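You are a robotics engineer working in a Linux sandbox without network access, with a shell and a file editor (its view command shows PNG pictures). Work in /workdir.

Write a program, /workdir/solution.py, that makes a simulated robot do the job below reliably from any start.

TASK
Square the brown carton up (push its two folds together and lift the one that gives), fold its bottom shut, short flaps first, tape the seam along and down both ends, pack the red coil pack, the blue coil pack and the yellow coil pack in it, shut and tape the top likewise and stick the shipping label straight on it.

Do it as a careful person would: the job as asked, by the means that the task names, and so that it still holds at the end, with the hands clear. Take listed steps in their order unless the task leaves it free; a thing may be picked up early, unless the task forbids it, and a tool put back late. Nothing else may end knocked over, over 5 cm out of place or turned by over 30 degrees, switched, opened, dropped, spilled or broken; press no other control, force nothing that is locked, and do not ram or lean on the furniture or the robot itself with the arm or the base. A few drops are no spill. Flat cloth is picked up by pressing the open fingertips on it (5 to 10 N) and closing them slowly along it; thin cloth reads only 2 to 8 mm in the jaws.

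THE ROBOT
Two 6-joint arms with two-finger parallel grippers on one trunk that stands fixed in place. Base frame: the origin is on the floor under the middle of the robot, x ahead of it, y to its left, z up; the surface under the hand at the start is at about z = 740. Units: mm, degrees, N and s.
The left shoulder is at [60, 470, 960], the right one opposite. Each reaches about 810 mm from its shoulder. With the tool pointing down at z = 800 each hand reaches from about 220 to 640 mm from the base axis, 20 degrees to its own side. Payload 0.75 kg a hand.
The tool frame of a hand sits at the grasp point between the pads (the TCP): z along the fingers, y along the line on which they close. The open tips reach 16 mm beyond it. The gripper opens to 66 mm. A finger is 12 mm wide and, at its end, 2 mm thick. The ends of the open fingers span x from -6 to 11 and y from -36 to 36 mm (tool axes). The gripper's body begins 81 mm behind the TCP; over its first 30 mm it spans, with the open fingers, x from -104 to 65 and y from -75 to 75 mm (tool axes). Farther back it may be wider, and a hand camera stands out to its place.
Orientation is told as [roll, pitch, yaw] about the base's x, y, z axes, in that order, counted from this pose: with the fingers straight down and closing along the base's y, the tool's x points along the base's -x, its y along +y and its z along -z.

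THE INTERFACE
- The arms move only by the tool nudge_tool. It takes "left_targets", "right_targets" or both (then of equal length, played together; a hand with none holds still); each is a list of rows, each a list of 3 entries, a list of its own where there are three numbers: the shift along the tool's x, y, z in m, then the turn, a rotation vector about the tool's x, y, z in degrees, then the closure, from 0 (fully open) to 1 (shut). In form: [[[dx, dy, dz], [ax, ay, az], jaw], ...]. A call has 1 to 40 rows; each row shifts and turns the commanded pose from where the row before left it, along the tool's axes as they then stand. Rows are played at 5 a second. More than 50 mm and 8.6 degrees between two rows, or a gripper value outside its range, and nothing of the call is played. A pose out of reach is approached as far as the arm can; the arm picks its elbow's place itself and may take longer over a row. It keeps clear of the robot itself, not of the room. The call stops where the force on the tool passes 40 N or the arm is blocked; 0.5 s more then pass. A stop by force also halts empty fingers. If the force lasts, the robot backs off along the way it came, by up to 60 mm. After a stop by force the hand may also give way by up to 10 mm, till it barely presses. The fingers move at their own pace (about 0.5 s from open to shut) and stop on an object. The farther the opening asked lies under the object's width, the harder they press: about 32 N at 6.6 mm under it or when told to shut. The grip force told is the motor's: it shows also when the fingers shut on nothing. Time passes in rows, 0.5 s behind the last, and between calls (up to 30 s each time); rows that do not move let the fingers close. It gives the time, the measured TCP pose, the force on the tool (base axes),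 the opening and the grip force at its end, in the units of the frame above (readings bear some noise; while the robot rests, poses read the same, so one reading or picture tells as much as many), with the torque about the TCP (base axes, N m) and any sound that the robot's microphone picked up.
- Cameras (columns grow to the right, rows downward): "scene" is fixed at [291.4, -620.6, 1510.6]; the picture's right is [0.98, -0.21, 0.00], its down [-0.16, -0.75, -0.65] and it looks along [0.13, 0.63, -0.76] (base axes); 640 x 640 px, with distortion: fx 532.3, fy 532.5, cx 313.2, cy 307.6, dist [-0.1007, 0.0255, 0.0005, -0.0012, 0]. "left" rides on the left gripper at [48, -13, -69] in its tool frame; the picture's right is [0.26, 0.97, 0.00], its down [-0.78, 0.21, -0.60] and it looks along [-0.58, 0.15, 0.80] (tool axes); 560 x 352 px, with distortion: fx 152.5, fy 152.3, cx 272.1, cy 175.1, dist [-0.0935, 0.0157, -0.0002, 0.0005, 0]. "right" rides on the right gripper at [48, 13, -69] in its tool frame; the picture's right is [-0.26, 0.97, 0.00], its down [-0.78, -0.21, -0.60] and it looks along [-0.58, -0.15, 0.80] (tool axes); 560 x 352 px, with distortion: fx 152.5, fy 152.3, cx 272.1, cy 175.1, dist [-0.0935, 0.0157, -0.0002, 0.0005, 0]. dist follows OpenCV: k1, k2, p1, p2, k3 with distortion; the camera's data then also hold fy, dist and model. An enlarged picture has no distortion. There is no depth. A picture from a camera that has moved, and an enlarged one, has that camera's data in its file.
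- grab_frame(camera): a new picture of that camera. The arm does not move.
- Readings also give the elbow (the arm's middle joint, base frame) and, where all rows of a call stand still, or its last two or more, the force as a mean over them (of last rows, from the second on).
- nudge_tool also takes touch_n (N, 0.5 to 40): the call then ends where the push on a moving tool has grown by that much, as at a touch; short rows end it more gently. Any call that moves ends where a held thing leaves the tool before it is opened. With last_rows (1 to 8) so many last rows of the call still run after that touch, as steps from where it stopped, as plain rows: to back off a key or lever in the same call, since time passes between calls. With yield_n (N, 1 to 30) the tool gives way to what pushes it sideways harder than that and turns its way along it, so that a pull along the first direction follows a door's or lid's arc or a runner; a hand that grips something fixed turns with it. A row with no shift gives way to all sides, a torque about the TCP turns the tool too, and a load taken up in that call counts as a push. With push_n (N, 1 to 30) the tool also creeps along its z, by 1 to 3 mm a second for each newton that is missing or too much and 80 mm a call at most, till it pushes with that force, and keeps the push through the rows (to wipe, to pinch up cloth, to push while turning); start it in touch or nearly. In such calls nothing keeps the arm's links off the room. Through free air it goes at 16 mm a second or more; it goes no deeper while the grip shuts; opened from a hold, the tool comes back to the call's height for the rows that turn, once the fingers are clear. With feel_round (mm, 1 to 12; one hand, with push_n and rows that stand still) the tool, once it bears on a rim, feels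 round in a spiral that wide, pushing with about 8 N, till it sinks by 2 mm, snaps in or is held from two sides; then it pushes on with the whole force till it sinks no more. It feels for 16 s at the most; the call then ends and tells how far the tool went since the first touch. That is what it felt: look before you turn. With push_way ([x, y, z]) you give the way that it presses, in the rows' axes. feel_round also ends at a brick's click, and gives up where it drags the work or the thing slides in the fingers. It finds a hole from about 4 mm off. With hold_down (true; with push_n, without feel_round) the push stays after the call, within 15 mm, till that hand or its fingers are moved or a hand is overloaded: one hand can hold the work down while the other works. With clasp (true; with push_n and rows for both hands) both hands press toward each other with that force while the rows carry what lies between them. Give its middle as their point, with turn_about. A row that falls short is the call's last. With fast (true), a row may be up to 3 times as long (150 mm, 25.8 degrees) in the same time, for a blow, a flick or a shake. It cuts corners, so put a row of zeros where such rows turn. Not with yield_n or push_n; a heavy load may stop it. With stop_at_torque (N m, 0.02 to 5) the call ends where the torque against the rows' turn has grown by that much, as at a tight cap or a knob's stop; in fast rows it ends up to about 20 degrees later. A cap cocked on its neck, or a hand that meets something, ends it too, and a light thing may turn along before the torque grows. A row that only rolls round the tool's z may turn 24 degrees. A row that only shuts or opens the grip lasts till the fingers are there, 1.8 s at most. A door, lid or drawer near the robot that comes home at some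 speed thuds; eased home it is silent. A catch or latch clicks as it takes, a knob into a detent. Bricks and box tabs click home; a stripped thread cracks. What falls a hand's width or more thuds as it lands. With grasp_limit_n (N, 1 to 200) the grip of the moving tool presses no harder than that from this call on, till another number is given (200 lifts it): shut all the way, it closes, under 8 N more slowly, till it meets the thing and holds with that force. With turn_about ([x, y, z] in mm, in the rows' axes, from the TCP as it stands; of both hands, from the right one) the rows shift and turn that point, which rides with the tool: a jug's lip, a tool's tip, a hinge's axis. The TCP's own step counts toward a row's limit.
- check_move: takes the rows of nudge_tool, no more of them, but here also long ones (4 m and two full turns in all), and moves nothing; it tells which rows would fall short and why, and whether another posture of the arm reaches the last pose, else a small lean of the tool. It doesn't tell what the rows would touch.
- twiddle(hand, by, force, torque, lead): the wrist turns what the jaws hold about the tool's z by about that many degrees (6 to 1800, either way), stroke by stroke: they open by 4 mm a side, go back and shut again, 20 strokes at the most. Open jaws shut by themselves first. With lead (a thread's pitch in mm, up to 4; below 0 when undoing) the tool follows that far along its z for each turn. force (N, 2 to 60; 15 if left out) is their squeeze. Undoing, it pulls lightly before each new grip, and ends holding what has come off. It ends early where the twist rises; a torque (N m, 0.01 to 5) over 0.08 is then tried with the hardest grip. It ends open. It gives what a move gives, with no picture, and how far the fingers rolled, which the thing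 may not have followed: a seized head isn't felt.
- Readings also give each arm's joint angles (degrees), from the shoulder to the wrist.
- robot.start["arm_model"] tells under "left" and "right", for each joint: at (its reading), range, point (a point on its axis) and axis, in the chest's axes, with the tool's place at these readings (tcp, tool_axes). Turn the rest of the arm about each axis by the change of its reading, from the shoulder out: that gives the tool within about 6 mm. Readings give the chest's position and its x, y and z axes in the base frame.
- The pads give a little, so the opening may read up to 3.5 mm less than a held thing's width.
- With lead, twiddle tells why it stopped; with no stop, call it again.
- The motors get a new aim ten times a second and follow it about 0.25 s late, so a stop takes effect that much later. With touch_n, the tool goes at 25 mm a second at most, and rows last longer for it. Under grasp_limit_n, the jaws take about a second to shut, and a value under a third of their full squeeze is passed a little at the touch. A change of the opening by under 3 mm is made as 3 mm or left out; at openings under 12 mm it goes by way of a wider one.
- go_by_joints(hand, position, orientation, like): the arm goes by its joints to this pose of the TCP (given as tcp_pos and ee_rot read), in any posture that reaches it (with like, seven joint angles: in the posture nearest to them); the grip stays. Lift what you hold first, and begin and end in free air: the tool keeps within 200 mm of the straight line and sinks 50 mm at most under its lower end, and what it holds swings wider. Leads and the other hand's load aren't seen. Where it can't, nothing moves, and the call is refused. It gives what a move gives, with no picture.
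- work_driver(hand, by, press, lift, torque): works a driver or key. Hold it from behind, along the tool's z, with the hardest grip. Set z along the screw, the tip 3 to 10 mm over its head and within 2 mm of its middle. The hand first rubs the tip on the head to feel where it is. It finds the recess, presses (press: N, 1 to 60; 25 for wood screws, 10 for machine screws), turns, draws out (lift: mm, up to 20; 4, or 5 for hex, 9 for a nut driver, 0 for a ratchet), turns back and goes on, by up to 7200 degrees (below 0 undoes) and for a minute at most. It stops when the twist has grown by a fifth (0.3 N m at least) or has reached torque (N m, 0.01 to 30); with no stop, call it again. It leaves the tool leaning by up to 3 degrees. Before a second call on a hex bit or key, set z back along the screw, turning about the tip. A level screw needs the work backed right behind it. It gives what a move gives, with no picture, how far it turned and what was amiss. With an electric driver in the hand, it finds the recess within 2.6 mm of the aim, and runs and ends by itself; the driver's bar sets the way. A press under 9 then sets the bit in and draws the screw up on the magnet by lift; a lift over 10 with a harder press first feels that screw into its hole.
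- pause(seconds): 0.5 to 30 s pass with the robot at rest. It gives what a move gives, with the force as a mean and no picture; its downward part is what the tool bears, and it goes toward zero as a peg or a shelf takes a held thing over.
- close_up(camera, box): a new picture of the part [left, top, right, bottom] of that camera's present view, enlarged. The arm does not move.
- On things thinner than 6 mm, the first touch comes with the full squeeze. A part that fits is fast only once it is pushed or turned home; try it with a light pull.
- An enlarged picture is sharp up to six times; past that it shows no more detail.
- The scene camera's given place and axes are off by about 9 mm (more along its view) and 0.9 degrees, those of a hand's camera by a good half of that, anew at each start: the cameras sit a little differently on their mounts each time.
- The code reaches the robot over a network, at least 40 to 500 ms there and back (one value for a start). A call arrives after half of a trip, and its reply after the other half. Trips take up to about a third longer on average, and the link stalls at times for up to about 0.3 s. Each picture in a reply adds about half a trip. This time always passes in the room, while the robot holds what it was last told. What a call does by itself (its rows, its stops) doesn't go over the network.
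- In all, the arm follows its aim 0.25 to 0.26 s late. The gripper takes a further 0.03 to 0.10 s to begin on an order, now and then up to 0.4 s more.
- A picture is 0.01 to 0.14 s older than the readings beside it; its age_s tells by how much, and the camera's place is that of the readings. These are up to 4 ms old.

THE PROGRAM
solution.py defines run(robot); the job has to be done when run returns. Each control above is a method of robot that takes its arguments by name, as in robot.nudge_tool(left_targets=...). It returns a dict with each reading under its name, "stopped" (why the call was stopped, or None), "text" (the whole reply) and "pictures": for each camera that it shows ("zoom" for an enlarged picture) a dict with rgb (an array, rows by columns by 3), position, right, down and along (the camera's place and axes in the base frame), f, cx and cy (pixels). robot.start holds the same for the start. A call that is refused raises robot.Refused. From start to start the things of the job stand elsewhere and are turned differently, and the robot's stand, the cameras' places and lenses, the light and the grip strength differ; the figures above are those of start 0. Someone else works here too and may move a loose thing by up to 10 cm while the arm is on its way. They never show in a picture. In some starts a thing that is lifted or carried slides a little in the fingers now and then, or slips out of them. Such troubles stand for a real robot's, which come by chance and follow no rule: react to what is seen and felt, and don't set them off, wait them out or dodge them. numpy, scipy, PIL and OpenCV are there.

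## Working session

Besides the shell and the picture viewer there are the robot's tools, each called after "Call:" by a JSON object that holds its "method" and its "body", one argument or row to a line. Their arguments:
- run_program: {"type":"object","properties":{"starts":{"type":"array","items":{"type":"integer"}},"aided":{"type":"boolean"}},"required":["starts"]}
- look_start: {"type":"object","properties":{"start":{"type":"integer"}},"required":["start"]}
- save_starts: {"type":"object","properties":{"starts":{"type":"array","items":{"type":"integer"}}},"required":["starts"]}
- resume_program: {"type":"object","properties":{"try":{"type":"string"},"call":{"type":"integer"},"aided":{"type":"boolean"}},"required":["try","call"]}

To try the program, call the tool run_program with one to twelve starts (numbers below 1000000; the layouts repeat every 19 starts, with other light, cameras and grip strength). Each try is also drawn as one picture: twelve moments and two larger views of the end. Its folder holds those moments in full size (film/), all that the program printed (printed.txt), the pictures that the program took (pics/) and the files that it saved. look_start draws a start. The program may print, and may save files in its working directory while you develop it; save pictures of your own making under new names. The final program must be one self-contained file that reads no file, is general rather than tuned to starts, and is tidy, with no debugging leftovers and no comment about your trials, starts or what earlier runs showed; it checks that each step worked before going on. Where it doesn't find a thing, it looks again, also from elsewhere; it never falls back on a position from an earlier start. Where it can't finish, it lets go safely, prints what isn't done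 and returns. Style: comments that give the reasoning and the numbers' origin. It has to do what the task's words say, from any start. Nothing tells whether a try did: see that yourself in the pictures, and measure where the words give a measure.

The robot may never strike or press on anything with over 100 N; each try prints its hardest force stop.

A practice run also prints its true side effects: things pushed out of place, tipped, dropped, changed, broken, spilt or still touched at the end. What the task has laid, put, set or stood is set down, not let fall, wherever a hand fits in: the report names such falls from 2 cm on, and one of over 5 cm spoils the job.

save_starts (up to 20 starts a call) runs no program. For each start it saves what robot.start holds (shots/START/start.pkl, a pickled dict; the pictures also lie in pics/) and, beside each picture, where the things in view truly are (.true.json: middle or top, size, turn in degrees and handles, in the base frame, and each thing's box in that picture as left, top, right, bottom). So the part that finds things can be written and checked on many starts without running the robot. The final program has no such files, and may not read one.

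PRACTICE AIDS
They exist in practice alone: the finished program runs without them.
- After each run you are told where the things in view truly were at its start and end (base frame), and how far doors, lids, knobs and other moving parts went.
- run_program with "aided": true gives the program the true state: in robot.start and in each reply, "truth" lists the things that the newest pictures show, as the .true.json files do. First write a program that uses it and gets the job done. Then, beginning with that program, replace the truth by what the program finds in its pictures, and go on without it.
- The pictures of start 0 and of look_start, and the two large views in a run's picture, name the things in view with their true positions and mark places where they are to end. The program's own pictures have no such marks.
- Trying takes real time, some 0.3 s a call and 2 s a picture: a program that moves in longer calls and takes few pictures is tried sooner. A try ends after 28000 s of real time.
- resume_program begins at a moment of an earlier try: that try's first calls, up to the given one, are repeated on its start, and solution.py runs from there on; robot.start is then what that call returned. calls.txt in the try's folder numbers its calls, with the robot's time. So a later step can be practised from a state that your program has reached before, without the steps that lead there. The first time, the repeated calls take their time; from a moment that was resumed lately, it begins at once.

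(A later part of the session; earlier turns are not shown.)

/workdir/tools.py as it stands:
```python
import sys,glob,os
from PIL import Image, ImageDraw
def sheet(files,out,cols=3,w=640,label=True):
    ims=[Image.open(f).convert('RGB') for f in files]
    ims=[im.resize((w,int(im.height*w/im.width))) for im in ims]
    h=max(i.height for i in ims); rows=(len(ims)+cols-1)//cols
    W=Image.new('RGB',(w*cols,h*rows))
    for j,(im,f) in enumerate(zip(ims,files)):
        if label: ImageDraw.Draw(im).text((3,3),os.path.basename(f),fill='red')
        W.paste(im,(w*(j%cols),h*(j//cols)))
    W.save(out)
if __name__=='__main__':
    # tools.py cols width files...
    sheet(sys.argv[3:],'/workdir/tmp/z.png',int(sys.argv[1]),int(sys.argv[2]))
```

```bash
cd /workdir; ls; ls runs | tail -30
```

```text
dry.py
last.sh
pics
runs
shots
solution.py
src
start0
tmp
tools.py
002_start0
003_start10
003_start4
003_start5
004_start0
005_start5
006_start5
007_start15
007_start5
008_start5
009_start5
010_start5
011_start5
012_start5
013_start5
014_start5
015_start5
016_start5
017_start5
018_start5
019_start5
020_start5
021_start5
022_start5
023_start5
024_start5
```

```bash
cd /workdir; cat src/dev.py; echo ------; cat solution.py; echo ------; cat last.sh; echo -----; cat dry.py
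```

```text
"""development helpers (never part of the final program)"""
import json, math, time, pickle, os, sys
import numpy as np
from scipy.spatial.transform import Rotation as Rot
np.set_printoptions(precision=1, suppress=True, linewidth=200)
DOWN = np.diag([-1.0, 1.0, -1.0])
X, Y, Z = np.eye(3)
def V(*a): return np.array(a, float)
def unit(v): v=np.asarray(v,float); return v/np.linalg.norm(v)
def rot(axis, deg): return Rot.from_rotvec(unit(axis)*math.radians(deg)).as_matrix()
def rv(R): return np.degrees(Rot.from_matrix(R).as_rotvec())
def rm(v): return Rot.from_rotvec(np.radians(v)).as_matrix()
def from_rpy(rpy): return Rot.from_euler('xyz', rpy, degrees=True).as_matrix() @ DOWN
def to_rpy(R): return Rot.from_matrix(R @ DOWN).as_euler('xyz', degrees=True)
def hd(deg): return V(math.cos(math.radians(deg)), math.sin(math.radians(deg)), 0)
def frame(z, y=None, x=None):
    z=unit(z)
    if y is not None:
        y=unit(y-z*(z@y)); x=np.cross(y,z)
    else:
        x=unit(x-z*(z@x)); y=np.cross(z,x)
    return np.stack([x,y,z],1)
SIDE={'left':-1,'right':1}
SH={'left':V(60,470,960),'right':V(60,-470,960)}
UP,FORE,HAND,BEND=305.9,300.0,199.7,11.25
LIM=np.array([[-175,175],[-104,70],[2,178],[-175,175],[-105,126],[-175,175]],float)
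def fk(h,q,full=False):
    s=SIDE[h]
    R0=rot(Z,s*q[0]); el=SH[h]+R0@rot(Y,q[1]+BEND)@V(0,0,UP)
    R2=R0@rot(Y,q[1]+q[2]); wr=el+R2@V(0,0,FORE)
    R=R2@rot(Z,s*q[3])@rot(Y,q[4])@rot(Z,s*q[5])
    p=wr+R[:,2]*HAND
    return (p,R,el,wr) if full else (p,R)
def ik(h,p,R,near=None):
    """all postures, nearest to `near` first"""
    s=SIDE[h]; w=p-R[:,2]*HAND-SH[h]; d=np.linalg.norm(w)
    if d>UP+FORE-1: return []
    q0=math.degrees(math.atan2(w[1],w[0])); a=math.degrees(math.atan2(math.hypot(w[0],w[1]),w[2]))
    b=math.degrees(math.acos(np.clip((UP**2+d*d-FORE**2)/(2*UP*d),-1,1))); c=math.degrees(math.acos(np.clip((FORE**2+d*d-UP**2)/(2*FORE*d),-1,1)))
    q1=a-b-BEND; q2=a+c-q1
    M=(rot(Z,q0)@rot(Y,q1+q2)).T@R; out=[]
    for sg in (1,-1):
        q4=sg*math.degrees(math.acos(np.clip(M[2,2],-1,1)))
        q3=math.degrees(math.atan2(sg*M[1,2],sg*M[0,2])); q5=math.degrees(math.atan2(sg*M[2,1],-sg*M[2,0]))
        out.append(V(s*q0,q1,q2,s*q3,q4,s*q5))
    if near is not None: out.sort(key=lambda q: np.abs(q-near).sum())
    return out
def margin(q): return np.minimum(q-LIM[:,0],LIM[:,1]-q).min()
_log=None
def log(*a):
    global _log
    if _log is None: _log=open('log.txt','a')
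    print(*a,file=_log,flush=True)
BAND=V(.13,1.0,.35,.25,.22,.25)
STIFF=V(200,80,155,46,107,22)
OFFS={5:{'left':V(.47,.13,-.3,-1.47,.38,1.18),'right':V(-.65,-.03,.22,1.84,-.89,-5.3)},
      15:{'left':V(-.29,-.11,.07,1.35,-.43,-2.6),'right':V(.43,.21,-.3,-.28,-.4,-1.05)}}
def tilt(d,a,x=None):
    """tool leaning by a degrees from straight down toward horizontal d; camera trails"""
    return frame(-Z*math.cos(math.radians(a))+d*math.sin(math.radians(a)),x=(-d-Z*1e-3 if a<80 else -Z) if x is None else x)
def tcp(tip,R): return tip-R[:,2]*16
class Bot:
    def __init__(s,robot,state=None,start=None):
        s.robot=robot; s.n=0; s.r=None; s.T={}; s.extra={}; s.load={}; s.push={}; s.pushed={}
        if state:
            d=pickle.load(open(state,'rb')); s.__dict__.update(d); s.robot=robot
            s.take(robot.start); log('resumed',state,s.n)
        else:
            s.take(robot.start); s.cam0={k:v for k,v in robot.start['pictures']['scene'].items() if k!='rgb'}
            s.off=OFFS[start]; s.cmd={h:s.read(h) for h in SIDE}; s.jaw={h:0.0 for h in SIDE}
            s.qg={h:s.q(h) for h in SIDE}; s.lead={h:np.zeros(6) for h in SIDE}; s.goal={h:s.pose(h) for h in SIDE}
    def save(s,name=''):
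        pickle.dump({k:v for k,v in s.__dict__.items() if k!='robot'},open(f'state_{name or s.n}.pkl','wb')); log('## checkpoint',name,'call',s.n)
    def take(s,r):
        if 'time' in r: s.r={k:v for k,v in r.items() if k!='pictures'}
        for t in r.get('truth') or []: s.T[t['name']]=t
    def call(s,name,**k):
        if type(s.robot).__name__=='Dry':
            s.n+=1
            for h in SIDE:
                s.r[h+'_tcp_pos']=s.cmd[h][0]; s.r[h+'_ee_rot']=to_rpy(s.cmd[h][1]); s.r[h+'_joint angles']=np.insert(s.qg[h],2,0)
            return {'text':'','stopped':None,'pictures':{c:None for c in ('left','right','scene','zoom')}}
        s.n+=1; r=getattr(s.robot,name)(**k); s.take(r); return r
    def read(s,h): return V(*s.r[h+'_tcp_pos']),from_rpy(s.r[h+'_ee_rot'])
    def q(s,h):
        q=np.delete(V(*s.r[h+'_joint angles']),2); qs=ik(h,*s.read(h),q)
        return (qs[0] if qs and abs(q[4])>10 else q)+s.off[h]
    def pose(s,h): return fk(h,s.q(h))
    def force(s,h): return V(*s.r[h+'_ft_force'])
    def width(s,h): return s.r[h+'_gripper_width']
    def show(s,h,tag=''):
        p,R=s.pose(h); log(f"[{s.n}]",tag,h[0],p,'err',p-s.goal[h][0],rv(R@s.goal[h][1].T),'F',s.force(h).round(0),'w',s.width(h),'q',s.q(h).round(0))
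    def angles(s,tag=''):
        c=s.T.get('brown carton',{}); A={n[13:]:round(t['now']) for n,t in s.T.items() if 'now' in t}
        log(f'[{s.n}]',tag,'carton',c.get('centre'),c.get('yaw'),c.get('tilt'),'wall',A.get('left wall'),*[f"{e} LRFB {[A.get(w+' '+e+' flap') for w in ('left','right','front','back')]}" for e in ('bottom','top')])
    def move(s,left=None,right=None,step=30,turn=7,settle=0,**opt):
        """each hand: list of (p,R[,jaw]) true waypoints (None keeps), equal length"""
        paths={h:w for h,w in (('left',left),('right',right)) if w is not None}
        paths={h:([w] if isinstance(w,tuple) else w) for h,w in paths.items()}
        cur={h:(s.goal[h][0],s.goal[h][1],s.jaw[h]) for h in paths}; seq={h:[] for h in paths}
        for i in range(len(next(iter(paths.values())))):
            nxt={}
            for h in paths:
                w=tuple(paths[h][i])+(None,)*3; nxt[h]=tuple(c if a is None else a for a,c in zip(w,cur[h]))
            n=max(1,*[math.ceil(max(np.linalg.norm(nxt[h][0]-cur[h][0])/step,np.linalg.norm(rv(cur[h][1].T@nxt[h][1]))/min(turn,5.5))-1e-6) for h in paths])
            for h in paths:
                (p0,R0,j0),(p1,R1,j1)=cur[h],nxt[h]; a=rv(R0.T@R1)
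                seq[h]+=[(p0+(p1-p0)*k/n,R0@rm(a*k/n),j1) for k in range(1,n+1)]
            cur=nxt
        for h in paths: seq[h]+=[seq[h][-1]]*settle
        N=len(next(iter(seq.values()))); plan={h:[] for h in paths}
        for h in paths:
            q=s.qg[h]; lead=s.lead[h]
            for k,(p,R,j) in enumerate(seq[h]):
                qs=ik(h,p,R,q)
                if not qs or margin(qs[0])<0 or np.abs(qs[0]-q).max()>60:
                    log('!! ik trouble',h,k,N,p,q,qs[0] if qs else None); raise RuntimeError('ik')
                lead=np.clip(lead+(qs[0]-q)/0.25,-1,1); q=qs[0]
                tq=np.zeros(6)
                if h in s.load: tq+=torques(h,q,p+R@s.load[h][1],Z*s.load[h][0])
                if h in s.push: F0=s.pushed.get(h,0*Z); tq+=torques(h,q,p+R@s.push[h][1],F0+(s.push[h][0]-F0)*min(1,(k+1)/min(N,5)))
                plan[h].append((fk(h,q-s.off[h]+lead*BAND+np.degrees(tq/STIFF)),q,lead,(p,R),j))
            s.pushed[h]=s.push[h][0] if h in s.push else 0*Z
        for a in range(0,N,40):
            args=dict(opt); first={h:s.cmd[h] for h in paths}
            for h in paths:
                p,R=s.cmd[h]; rows=[]
                for (p1,R1),s.qg[h],s.lead[h],s.goal[h],s.jaw[h] in plan[h][a:a+40]:
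                    rows.append([(R.T@(p1-p)/1000).tolist(),rv(R.T@R1).tolist(),float(s.jaw[h])]); p,R=p1,R1
                args[h+'_targets']=rows; s.cmd[h]=(p,R)
            r=s.call('nudge_tool',**args)
            notes=[l for l in r['text'].split('\n') if not any(l.startswith(k) for k in ('time','left_','right_','chest','stops so far')) and l]
            if notes: log(f'[{s.n}] note:',' | '.join(notes)[:300])
            if r['stopped']:
                for h in paths: s.cmd[h]=s.read(h); s.qg[h]=s.q(h); s.goal[h]=s.pose(h); s.lead[h]=np.zeros(6)
                return r['stopped']
    def go(s,h,p=None,R=None,jaw=None,**k): return s.move(**{h:(p,R,jaw)},**k)
    def path(s,h,w,**k): return s.move(**{h:w},**k)
    def by(s,h,d,**k): return s.go(h,s.goal[h][0]+V(*d),**k)
    def joints(s,h,p,R,like=None):
        q=ik(h,p,R,s.qg[h] if like is None else like); q=[a for a in q if margin(a)>0][0]; pc,Rc=fk(h,q-s.off[h])
        r=s.call('go_by_joints',hand=h,position=pc.tolist(),orientation=to_rpy(Rc).tolist(),like=np.insert(q-s.off[h],2,0).tolist())
        s.cmd[h]=(pc,Rc); s.qg[h]=q; s.goal[h]=(p,R); s.lead[h]=np.zeros(6)
        if r['stopped']: log('joints stopped',r['stopped'])
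    def jgo(s,h,p,R,like=None,speed=4,**k):
        q0=s.qg[h]; q1=[a for a in ik(h,p,R,q0 if like is None else V(*like)) if margin(a)>0][0]; n=int(np.abs(q1-q0).sum()/speed/1.5)+1
        return s.path(h,[fk(h,q0+(q1-q0)*i/n) for i in range(1,n+1)],step=45,turn=9,**k)
    def look(s,cam): return s.call('grab_frame',camera=cam)['pictures'][cam]
    def zoom(s,cam,box): return s.call('close_up',camera=cam,box=[int(v) for v in box])['pictures']['zoom']
    def snap(s,p,size=400):
        c=s.cam0; d=V(*p)-c['position']; z=d@c['along']; x,y=d@c['right']/z,d@c['down']/z; r2=x*x+y*y; k=1+c['dist'][0]*r2+c['dist'][1]*r2*r2
        u,v=c['cx']+c['f']*x*k,c['cy']+c['f']*y*k; w=min(size/2/z*c['f'],319); u=np.clip(u,w,639-w); v=np.clip(v,w,639-w)
        return s.zoom('scene',[u-w,v-w,u+w,v+w])
    def gun(s,h='right',tag=''):
        g=s.T['red tape gun']; p,R=s.pose(h); c=V(*g['centre']); hp=V(*g['handles'][0])
        log(f'[{s.n}]',tag,'gun',c,g['yaw'],g['tilt'],'in tool',R.T@(c-p),'phi',round(math.degrees(math.atan2((c-hp)@R[:,2],(c-hp)@R[:,0]))),'yaw',round(math.degrees(math.asin((c-hp)@R[:,1]/np.linalg.norm(c-hp)))+11),'w',s.width(h),'F',s.force(h).round(0),'err',p-s.goal[h][0],*[(k,v) for k,v in g.items() if k not in('name','centre','yaw','tilt','size','handles','box','foot_top_z')])
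    def held(s,h='right'):
        g=s.T['red tape gun']; p,R=s.pose(h); c=R.T@(V(*g['centre'])-p); d=c-R.T@(V(*g['handles'][0])-p)
        return hold(math.degrees(math.atan2(d[2],d[0])),c)
    def aim(s,h,campos,target,xhint):
        a=unit(V(-.58,-.15*SIDE[h],.8)); R=frame(unit(target-campos),x=xhint)@frame(a,x=X).T
        return campos-R@V(48,13*SIDE[h],-69),R
def gun_axes(d,lean):
    w=np.cross(Z,d); l=math.radians(lean); u=-Z*math.cos(l)+d*math.sin(l); return np.stack([u,np.cross(w,u),w],1)
def hold(phi,c):
    f=math.radians(phi); u=V(math.cos(f),0,math.sin(f)); w=V(math.sin(f),0,-math.cos(f)); G=np.stack([u,np.cross(w,u),w],1)
    return G,V(*c)+G@V(141,-50,0)
def gun_pose(H,roller,d,lean):
    R=gun_axes(d,lean)@H[0].T; return roller-R@H[1],R
def axes(h,q):
    s=SIDE[h]; R0=rot(Z,s*q[0]); el=SH[h]+R0@rot(Y,q[1]+BEND)@V(0,0,UP); R2=R0@rot(Y,q[1]+q[2]); wr=el+R2@V(0,0,FORE)
    R3=R2@rot(Z,s*q[3]); R=R3@rot(Y,q[4])@rot(Z,s*q[5])
    return np.array([s*Z,R0[:,1],R0[:,1],s*R2[:,2],R3[:,1],s*R[:,2]]),np.array([SH[h],SH[h],el,wr,wr,wr])
def torques(h,q,p,F,M=np.zeros(3)):
    A,P=axes(h,q); return (A*(np.cross((p-P)/1000,F)+M)).sum(1)

def gun_state(b):
    """true roller centre and axes from truth"""
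    g=b.T['red tape gun']; p,R=b.pose('right'); G,_=b.held(); c=V(*g['centre']); d=c-V(*g['handles'][0]); G=R@G
    G=Rot.align_vectors([unit(d),G[:,2]],[unit(V(93,18,0)),Z],weights=[100,1])[0].as_matrix()
    return c+G@V(141,-50,0),G
------
import sys; sys.path.insert(0,'/workdir/src')
from dev import *
def run(robot):
    b=Bot(robot,start=5)
    c=b.T['brown carton']; e=hd(c['yaw']); f=np.cross(Z,e); O=V(*c['centre']); O[2]=740
    A=O-110*e; B=O+110*e+3*Z; C=O+260*e
    RL=tilt(e,40)
    def hand(el): 
        el=math.radians(el); return frame(-e*math.cos(el)-Z*math.sin(el),x=-f)
    def low(tip,el,w):
        R=hand(el); n=R[:,1]*np.sign(R[2,1]); return tip+n*w/2-R[:,2]*16,R,1-w/66
    def straddle(th,au=40,al=14):
        t=math.radians(th); d=e*math.cos(t)+Z*math.sin(t); n=e*math.sin(t)-Z*math.cos(t); Cc=B+150*d
        if th<70: return low(Cc+e*2+hand(68)[:,2]*min(al,7+th/4),68,np.interp(th,[20,65],[54,42]))
        U=Cc-au*e+Z*2; L=Cc-al*d+2*n; g=U-L; return low(L,math.degrees(math.atan2(-g@e,g@Z)),np.linalg.norm(g))
    def push(F,el): b.push['right']=(-(e*math.cos(math.radians(el))+Z*math.sin(math.radians(el)))*F,V(0,0,16))
    b.move(left=(tcp(A-e*15+Z*70,RL),RL),right=low(C+e*12+Z*70,68,54))
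    b.move(left=(tcp(A-e*7+Z*4,RL),RL),right=low(C+e*10+Z*2,68,54),step=10)
    push(8,0); b.go('right',*low(C-e*8+Z*2,68,54),step=4); b.show('right'); b.look('right'); b.angles(); b.show('left')
    A=V(*b.T['brown carton']['centre'])-110*e; B=A+220*e+Z; b.save('pinch')
    for a0,a1,F,el in ((4,16,10,0),(20,40,10,10),(44,64,10,28),(68,80,12,55)):
        push(F,el); b.path('right',[straddle(t) for t in range(a0,a1+1,4)],step=8); b.show('right'); b.angles()
    b.snap(O+Z*80,500); b.save('80')
    push(12,68); b.go('right',settle=3)
    b.by('left',-e*25+Z*30); b.by('left',-e*120+Z*140); b.angles('left gone')
    for a0,a1,F,el in ((85,100,10,72),(105,120,7,78),(125,135,5,85)):
        push(F,el); b.path('right',[straddle(t) for t in range(a0,a1+1,5)],step=8); b.show('right'); b.angles()
    b.snap(O+Z*60,550); del b.push['right']
    b.path('right',[straddle(t) for t in range(130,89,-5)],step=8); b.angles()
    b.by('right',e*20+Z*50); b.angles('released')
    b.call('pause',seconds=10); b.angles('10s'); b.snap(O+Z*60,550); b.save('sq')
------
#!/bin/bash
# show log of the last run, make a sheet of its pictures (G = grep pattern on names)
d=$(ls -d /workdir/runs/* | tail -1); echo $d; cut -c1-${W:-330} $d/log.txt | tail -n ${N:-100}; tail -n 5 $d/printed.txt
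fs=$(ls $d/pics/*.png | grep -v "/000_" | grep -E "${G:-.}" | tail -n ${P:-12}); [ -n "$fs" ] && python3 /workdir/tools.py ${1:-3} ${2:-420} $fs
-----
import sys,os,pickle,runpy,json,glob
sys.path.insert(0,'/workdir/src'); os.chdir('/workdir/tmp')
if os.path.exists('log.txt'): os.remove('log.txt')
import dev
class Dry: start={}
R=Dry
if len(sys.argv)>1:
    R.start=pickle.load(open(f'/workdir/shots/{sys.argv[1]}/start.pkl','rb')); R.start['truth']=[]
    for f in glob.glob(f'/workdir/shots/{sys.argv[1]}/pics/*.true.json'):
        d=json.load(open(f)); R.start['truth']+=d if isinstance(d,list) else d['things']
    if sys.argv[1]=='5': R.start['truth'].append({'name':'red tape gun','centre':[351,-566,769],'yaw':-90,'tilt':0,'handles':[[333,-473,769]]})
try: runpy.run_path('/workdir/solution.py')['run'](R()); print('dry ok')
except Exception as e:
    import traceback; print([l.strip() for l in traceback.format_exc().split('\n') if 'solution.py' in l],repr(e)); os.system('tail -n 1 log.txt'); sys.exit(1)
```

View /workdir/start0/pics/000_scene.png

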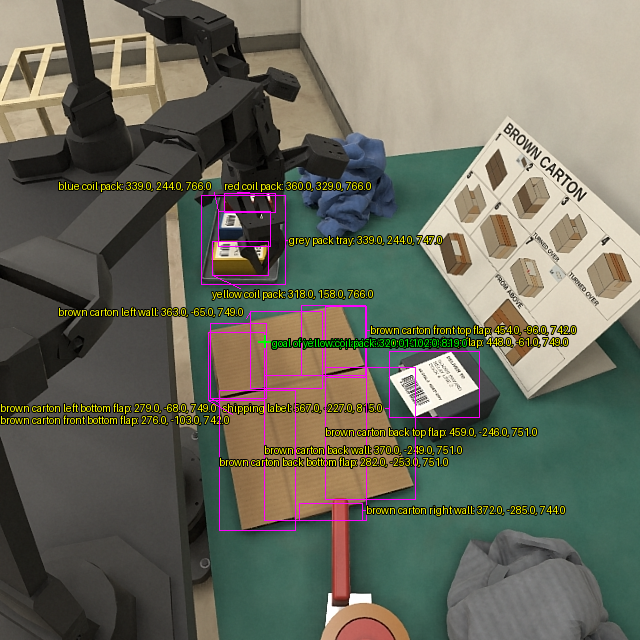

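```bash
cd /workdir; ls runs/008_start5 runs/009_start5 runs/010_start5; for r in 008 009 010; do echo == $r; cut -c1-220 runs/${r}_start5/log.txt; done; cat runs/008_start5/solution.py runs/009_start5/solution.py 2>/dev/null
```

```text
runs/008_start5:
calls.txt
film
film.png
log.txt
pics
printed.txt
solution.py
state_17.pkl
state_4.pkl

runs/009_start5:
calls.txt
film
film.png
log.txt
pics
printed.txt
solution.py
state_90.pkl

runs/010_start5:
calls.txt
film
film.png
log.txt
pics
printed.txt
solution.py
state_80.pkl
state_sq.pkl
== 008
[2]  l [395.5 -11.5 758.8] err [-0.4  1.8  0.3] [ 0.5  0.1 -0.3] F [-12.  16.  11.] w 66.0 q [ 51.  50.  75.  22.  37. -48.]
[3]  r [ 445.2 -422.4  757.8] err [-1.4  3.7 -0.3] [ 0.8  0.6 -0. ] F [-11.  -1.   8.] w 65.8 q [ -10.   37.  106.   42.   56. -137.]
## checkpoint  call 4
[6]  r [ 445.4 -409.   757.5] err [ 0.5  3.1 -0.6] [ 1.   0.3 -0.5] F [10. -3. -1.] w 66.0 q [  -8.   37.  107.   44.   55. -136.]
[6]  l [398.4 -17.9 758.6] err [1.5 3.3 0.1] [ 0.6  0.  -0.4] F [-8. 14.  9.] w 66.0 q [ 51.  51.  72.  21.  38. -47.]
[6]  carton [414.0, -140.0, 742.0] -84.0 0 wall 2 bottom LRFB [0, 0, 0, 0] top LRFB [0, 0, 0, 0]
[7]  r [ 445.5 -406.2  757.6] err [ 1.1  2.  -0.5] [ 0.9  0.4 -0.5] F [ 9. -4. -5.] w 66.0 q [  -7.   37.  107.   44.   55. -136.]
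[7]  l [398.6 -18.1 758.7] err [1.6 3.1 0.2] [ 0.6  0.  -0.3] F [-7. 13.  9.] w 66.0 q [ 51.  51.  72.  21.  38. -47.]
[7]  carton [413.0, -137.0, 742.0] -84.0 0 wall 2 bottom LRFB [0, 0, 0, 0] top LRFB [0, 0, 0, 0]
[8]  r [ 445.5 -405.8  757.6] err [ 1.6 -1.5 -0.5] [ 0.7  0.1 -0.9] F [11. -6. -4.] w 66.0 q [  -7.   37.  108.   44.   54. -136.]
[8]  l [398.7 -18.2 758.6] err [1.7 3.  0.1] [ 0.6  0.1 -0.1] F [-6. 12.  8.] w 66.0 q [ 51.  51.  72.  21.  38. -47.]
[8]  carton [414.0, -137.0, 742.0] -84.0 0 wall 2 bottom LRFB [0, 0, 0, 0] top LRFB [0, 0, 0, 0]
[9]  r [ 445.7 -405.4  757.8] err [ 2.2 -5.2 -0.3] [ 0.3 -0.2 -1. ] F [ 12. -11.  -4.] w 66.0 q [  -7.   37.  108.   44.   54. -136.]
[9]  l [398.8 -18.2 758.6] err [1.8 3.  0.1] [ 0.6  0.1 -0.1] F [-6. 12.  9.] w 66.0 q [ 51.  51.  72.  21.  38. -47.]
[9]  carton [414.0, -137.0, 742.0] -84.0 0 wall 2 bottom LRFB [0, 0, 0, 0] top LRFB [0, 0, 0, 0]
[12]  r [ 443.6 -404.9  762.3] err [ 0.4 -6.6 -3.8] [ 0.2  0.1 -0.8] F [  8. -10. -10.] w 66.0 q [  -7.   36.  108.   44.   54. -135.]
[12]  carton [415.0, -137.0, 743.0] -84.0 0 wall 2 bottom LRFB [0, 0, 0, 0] top LRFB [0, 0, 0, 0]
[13]  r [ 443.9 -404.9  770.5] err [ 0.9 -8.6 -3.6] [ 0.1 -0.1 -0.9] F [ 12. -12. -10.] w 66.0 q [  -7.   34.  109.   43.   55. -134.]
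[13]  carton [415.0, -137.0, 745.0] -84.0 1 wall 3 bottom LRFB [0, 0, 0, 0] top LRFB [0, 0, 0, 0]
[14]  r [ 444.1 -403.8  778.4] err [ 1.4 -9.5 -3.8] [ 0.1 -0.1 -0.9] F [ 11. -12.  -9.] w 66.0 q [  -7.   33.  109.   43.   56. -133.]
[14]  carton [415.0, -137.0, 744.0] -84.0 1 wall 7 bottom LRFB [0, 0, 0, 0] top LRFB [0, 0, 0, 0]
[15]  r [ 443.9 -401.8  786.9] err [ 1.4 -9.5 -3.2] [-0.1 -0.1 -0.8] F [ 10. -11.  -8.] w 66.0 q [  -7.   32.  109.   42.   56. -132.]
[15]  carton [415.0, -137.0, 743.0] -84.0 0 wall 13 bottom LRFB [0, 0, 0, 0] top LRFB [0, 0, 0, 0]
## checkpoint  call 17
== 009
resumed /workdir/runs/008_start5/state_17.pkl 17
[ 442.4 -396.6  781.5] [ 442.5 -392.3  790.1]
[18]  r [ 441.6 -377.5  842.1] err [  2.2 -10.7   0.8] [-0.3 -0.3 -0.9] F [  9. -13.  -0.] w 66.0 q [  -3.   23.  110.   40.   60. -124.]
[18]  l [399.4 -17.9 758.7] err [2.4 3.3 0.2] [0.6 0.2 0.1] F [-6. 11. 11.] w 66.0 q [ 51.  51.  72.  21.  38. -46.]
[18]  carton [415.0, -138.0, 743.0] -84.0 0 wall 36 bottom LRFB [0, 0, 0, 0] top LRFB [0, 0, 0, 0]
[19]  r [ 436.9 -324.8  889. ] err [ 2.8 -7.8 10.8] [ 0.3 -0.9 -0.7] F [ -8. -13.  12.] w 66.0 q [   5.   17.  109.   41.   61. -115.]
[19]  l [399.6 -17.7 758.6] err [2.6 3.5 0.1] [0.6 0.2 0.3] F [-7. 13. 11.] w 66.0 q [ 51.  51.  72.  21.  38. -46.]
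[19]  carton [415.0, -138.0, 743.0] -84.0 1 wall 64 bottom LRFB [0, 0, 0, 0] top LRFB [0, 0, 0, 0]
[20] note: stops so far: 1, the hardest at 42 N | stopped in row 9 (right hand): the force on the tool passed its limit at 42 N (the readings are from after the stop); the commanded pose is now the measured one
[20]  r [ 439.1 -305.4  899.1] err [0. 0. 0.] [0. 0. 0.] F [ 0. -1.  1.] w 66.0 q [   8.   16.  108.   40.   60. -111.]
[20]  l [401.8 -16.1 758.6] err [4.8 5.1 0.1] [0.5 0.5 0.7] F [-2.  2.  6.] w 65.3 q [ 51.  51.  72.  21.  38. -46.]
[20]  carton [418.0, -137.0, 743.0] -83.0 1 wall 71 bottom LRFB [0, 0, 0, 0] top LRFB [0, 0, 0, 0]
## checkpoint 90 call 21
[22] note: stops so far: 2, the hardest at 43 N | stopped in row 6 (right hand): the force on the tool passed its limit at 43 N (the readings are from after the stop); the commanded pose is now the measured one
[22]  carton [423.0, -135.0, 742.0] -85.0 0 wall 74 bottom LRFB [0, 0, 0, 0] top LRFB [0, 0, 0, 0]
[23] note: stops so far: 2, the hardest at 43 N
[23] released carton [423.0, -134.0, 742.0] -85.0 0 wall 28 bottom LRFB [0, 0, 0, 0] top LRFB [0, 0, 0, 0]
[24] 10s carton [423.0, -134.0, 742.0] -85.0 0 wall 28 bottom LRFB [0, 0, 0, 0] top LRFB [0, 0, 0, 0]
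== 010
resumed /workdir/runs/008_start5/state_17.pkl 17
[ 441.7 -391.3  775.2] [ 442.5 -392.3  790.1]
[19]  r [ 442.  -379.2  835.5] err [  3.4 -16.9   3.1] [-0.4 -1.  -0.8] F [  4. -19.   4.] w 66.0 q [  -8.   28.  110.   51.   65. -135.]
[19]  carton [419.0, -133.0, 744.0] -84.0 1 wall 35 bottom LRFB [0, 0, 1, 0] top LRFB [0, 0, 0, 0]
[20]  r [ 438.6 -319.8  887.7] err [ 5.  -5.9 19.8] [ 1.2 -1.  -1.2] F [ -3. -15.  20.] w 66.0 q [  -3.   25.  110.   63.   73. -135.]
[20]  carton [419.0, -133.0, 744.0] -84.0 1 wall 67 bottom LRFB [0, 0, 1, 0] top LRFB [0, 0, 0, 0]
[21]  r [ 432.  -277.8  889.9] err [ 2.   1.1 11.3] [ 0.5 -1.2 -0.3] F [ 2. -2.  3.] w 66.0 q [   3.   25.  112.   67.   70. -135.]
[21]  carton [413.0, -133.0, 782.0] -85.0 19 wall 51 bottom LRFB [0, 0, 1, 0] top LRFB [0, 0, 0, 0]
[24] left gone carton [407.0, -69.0, 764.0] -83.0 12 wall 38 bottom LRFB [0, 0, 0, 0] top LRFB [0, 0, 0, 0]
## checkpoint 80 call 24
[25]  r [ 424.2 -230.   880.7] err [-0.5 -0.2  0.1] [ 0.3  0.4 -0.4] F [-5. -2.  4.] w 66.0 q [  10.   26.  112.   72.   66. -132.]
[25]  carton [396.0, -33.0, 765.0] -87.0 12 wall 38 bottom LRFB [0, 0, 0, 0] top LRFB [1, 0, 0, 0]
[26]  r [ 418.8 -183.9  860.9] err [-1.  -0.5 -2.7] [-0.1  0.7 -0.3] F [-10.  -6.   5.] w 66.0 q [  17.   30.  110.   77.   61. -133.]
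[26]  carton [395.0, -30.0, 775.0] -87.0 18 wall 38 bottom LRFB [0, 0, 0, 0] top LRFB [1, 0, 0, 0]
[27]  r [ 417.2 -154.9  838.5] err [ 0.5 -0.9 -2.4] [-0.2  0.8 -0.4] F [-9. -5.  4.] w 66.0 q [  21.   34.  108.   81.   58. -134.]
[27]  carton [395.0, -28.0, 782.0] -87.0 22 wall 33 bottom LRFB [0, 0, 0, 0] top LRFB [1, 0, 0, 0]
[30]  carton [396.0, -35.0, 742.0] -87.0 0 wall 18 bottom LRFB [0, 0, 0, 0] top LRFB [1, 0, 0, 0]
[31] released carton [396.0, -35.0, 742.0] -87.0 0 wall 18 bottom LRFB [0, 0, 0, 0] top LRFB [1, 0, 0, 0]
[32] 10s carton [396.0, -35.0, 742.0] -87.0 0 wall 18 bottom LRFB [0, 0, 0, 0] top LRFB [1, 0, 0, 0]
## checkpoint sq call 33
import sys; sys.path.insert(0,'/workdir/src')
from dev import *
def run(robot):
    b=Bot(robot,start=5)
    c=b.T['brown carton']; e=hd(c['yaw']); f=np.cross(Z,e); O=V(*c['centre']); O[2]=740
    A=O-110*e; B=O+110*e; C=O+260*e
    RL=tilt(e,25); RR=tilt(-e,35)
    b.move(left=(tcp(A-e*20+Z*50,RL),RL),right=(tcp(C+e*20+Z*50,RR),RR))
    b.move(left=(tcp(A-e*15+Z*4,RL),RL),right=(tcp(C+e*15+Z*5,RR),RR),step=8)
    for h in SIDE: b.show(h); b.look(h)
    b.save()
    b.move(left=(b.goal['left'][0]+e*8,None),right=(b.goal['right'][0]-e*10,None),step=3)
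    for i in range(4):
        b.by('right',-e*4,step=3); b.show('right'); b.show('left'); b.angles()
    b.look('right'); b.look('left')
    for i in range(4):
        b.by('right',-e*2+Z*8,step=3); b.show('right'); b.angles()
    b.look('right'); b.snap(O+e*80,550)
    b.save()
import sys; sys.path.insert(0,'/workdir/src')
from dev import *
def run(robot):
    b=Bot(robot,'/workdir/runs/008_start5/state_17.pkl')
    c=b.T['brown carton']; e=hd(c['yaw']); f=np.cross(Z,e); O=V(*c['centre']); O[2]=740
    A=O-110*e; B=O+110*e+Z*2
    RR=b.goal['right'][1]
    def arc(t): 
        t=math.radians(t); return tcp(B+150*(math.cos(t)*e+math.sin(t)*Z)-Z*(6+6*t)+e*(3*t-5),RR)
    log(arc(13),b.goal['right'][0])
    for a0,a1 in ((15,40),(45,65),(70,90)):
        b.path('right',[(arc(t),RR) for t in range(a0,a1+1,5)],step=8); b.show('right'); b.show('left'); b.angles()
    b.snap(O+Z*60,550); b.save('90')
    b.path('right',[(arc(t),RR) for t in range(90,59,-5)],step=8); b.angles()
    b.by('right',e*40); b.angles('released')
    b.call('pause',seconds=10); b.angles('10s'); b.snap(O+Z*60,550)
```

```bash
cd /workdir; cat src/vis.py; cat tools.py; ls tmp | head -80; ls pics | head
```

```text
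import cv2, numpy as np, math
from dev import *
class Cam:
    def __init__(s,pic,pos=None,R=None):
        s.rgb=pic.get('rgb'); s.pos=V(*pic['position']) if pos is None else pos
        if R is None:
            R=np.stack([pic['right'],pic['down'],pic['along']],1); u,_,vt=np.linalg.svd(R); R=u@vt
        s.R=R; s.f=V(pic['f'],pic.get('fy',pic['f'])); s.c=V(pic['cx'],pic['cy']); s.d=np.array(pic.get('dist',[0]*5),float); s.pic=pic
    def at(s,pos,R): return Cam(s.pic,pos,R)
    def project(s,P):
        Q=(np.asarray(P,float)-s.pos)@s.R; z=np.maximum(Q[...,2],1e-3); x,y=Q[...,0]/z,Q[...,1]/z; r2=x*x+y*y
        bad=r2>9; r2=np.minimum(r2,9)
        k1,k2,p1,p2,k3=s.d; k=1+r2*(k1+r2*(k2+r2*k3))
        uv=np.stack([x*k+2*p1*x*y+p2*(r2+2*x*x),y*k+p1*(r2+2*y*y)+2*p2*x*y],-1)*s.f+s.c
        uv[bad]=-1e4
        return uv
    def rays(s,uv):
        uv=np.asarray(uv,float); K=np.array([[s.f[0],0,s.c[0]],[0,s.f[1],s.c[1]],[0,0,1]])
        xy=cv2.undistortPointsIter(uv.reshape(-1,1,2),K,s.d,None,None,(3,30,1e-6)).reshape(uv.shape)
        return np.concatenate([xy,np.ones(uv.shape[:-1]+(1,))],-1)@s.R.T
    def on_plane(s,uv,z):
        d=s.rays(uv); return s.pos+d*((z-s.pos[2])/d[...,2])[...,None]
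    def top(s,x0,x1,y0,y1,z,res=1.0):
        """rectified view from above: rows = -x, columns = -y"""
        xs=np.arange(x1,x0,-res); ys=np.arange(y1,y0,-res); P=np.stack(np.broadcast_arrays(xs[:,None],ys[None,:],z),-1)
        uv=s.project(P).astype(np.float32); return cv2.remap(s.rgb,uv[...,0],uv[...,1],cv2.INTER_LINEAR)
def draw(cam,segs,im=None,col=(255,0,255),k=2):
    if im is None: im=cv2.resize(cam.rgb,None,fx=k,fy=k,interpolation=cv2.INTER_CUBIC)
    for a,b in segs:
        uv=cam.project(np.linspace(a,b,20)); uv=uv[uv[:,0]>-1e3]
        if len(uv)>1: cv2.polylines(im,[(((uv+0.5)*k-0.5)*16).astype(np.int32)],False,col,1,cv2.LINE_AA,4)
    return im
def save(ims,cols=2,out='/workdir/tmp/z.png'):
    h=max(i.shape[0] for i in ims); w=max(i.shape[1] for i in ims); rows=(len(ims)+cols-1)//cols
    W=np.zeros((h*rows,w*cols,3),np.uint8)
    for j,i in enumerate(ims):
        if i.ndim==2: i=np.dstack([i]*3)
        W[h*(j//cols):h*(j//cols)+i.shape[0],w*(j%cols):w*(j%cols)+i.shape[1]]=i
    cv2.imwrite(out,W[...,::-1])
CAL={(5,'left'):(V(-11.36,1.6,6.45,-.19,-.39,-.05),V(.47,.13,-.3,-1.47,.38,1.18)),(5,'right'):(V(-4.39,-.31,4.73,-.22,-.84,-3.19),V(-.65,-.03,.22,1.84,-.89,-2.5)),
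     (15,'left'):(V(-6.16,4.14,3.35,.04,-.3,1.1),V(-.29,-.11,.07,1.35,-.43,-3.3)),(15,'right'):(V(4.59,-.2,-3.41,-.52,.21,.07),V(.43,.21,-.3,-.28,-.4,-1.05))}
def truecam(pic,h,r,start=5):
    p=V(*r[h+'_tcp_pos']); R=from_rpy(r[h+'_ee_rot']); q=ik(h,p,R,np.delete(V(*r[h+'_joint angles']),2))[0]; cam=Cam(pic); m,off=CAL[start,h]
    p1,R1=fk(h,q+off); return cam.at(p1+R1@(R.T@(cam.pos-p)+m[:3]),R1@rm(m[3:])@R.T@cam.R)
def rect(cam,O,a,b,ra,rb,res=0.5,grid=20):
    A=np.arange(ra[0],ra[1],res); B=np.arange(rb[1],rb[0],-res); P=O+A[None,:,None]*a+B[:,None,None]*b
    uv=cam.project(P).astype(np.float32); im=cv2.remap(cam.rgb,uv[...,0],uv[...,1],cv2.INTER_CUBIC)
    if grid:
        for x in range(int(math.ceil(ra[0]/grid))*grid,int(ra[1]),grid):
            i=int((x-ra[0])/res); im[::3,i]=(255,255,0); cv2.putText(im,str(x),(i+1,10),0,0.33,(255,255,255))
        for y in range(int(math.ceil((rb[0]+1)/grid))*grid,int(rb[1]),grid):
            j=int((rb[1]-y)/res); im[j,::3]=(255,255,0); cv2.putText(im,str(y),(1,j-1),0,0.33,(255,255,255))
    return im
import sys,glob,os
from PIL import Image, ImageDraw
def sheet(files,out,cols=3,w=640,label=True):
    ims=[Image.open(f).convert('RGB') for f in files]
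    ims=[im.resize((w,int(im.height*w/im.width))) for im in ims]
    h=max(i.height for i in ims); rows=(len(ims)+cols-1)//cols
    W=Image.new('RGB',(w*cols,h*rows))
    for j,(im,f) in enumerate(zip(ims,files)):
        if label: ImageDraw.Draw(im).text((3,3),os.path.basename(f),fill='red')
        W.paste(im,(w*(j%cols),h*(j//cols)))
    W.save(out)
if __name__=='__main__':
    # tools.py cols width files...
    sheet(sys.argv[3:],'/workdir/tmp/z.png',int(sys.argv[1]),int(sys.argv[2]))
a.py
all0.png
all1.png
all2.png
cal1.py
cal2.py
log.txt
rec.pkl
state_80.pkl
state_above.pkl
state_hard.pkl
state_laid.pkl
state_pinch.pkl
state_sole.pkl
state_sq.pkl
z.png
```

```bash
cd /workdir; ls runs/009_start5/pics runs/009_start5/film runs/002_start0/pics | head -70; python3 tools.py 2 640 $(ls runs/009_start5/pics/*zoom*.png)
```

```text
runs/002_start0/pics:
000_left.json
000_left.png
000_right.json
000_right.png
000_scene.json
000_scene.png
001_zoom.json
001_zoom.png
002_zoom.json
002_zoom.png
003_zoom.json
003_zoom.png
004_zoom.json
004_zoom.png
005_zoom.json
005_zoom.png
006_zoom.json
006_zoom.png

runs/009_start5/film:
00_0s.png
01_6s.png
02_6s.png
03_12s.png
04_17s.png
05_17s.png
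06_23s.png
07_23s.png
08_28s.png
09_39s.png
10_39s.png
11_39s.png

runs/009_start5/pics:
021_zoom.json
021_zoom.png
026_zoom.json
026_zoom.png
032_zoom.json
032_zoom.png
```

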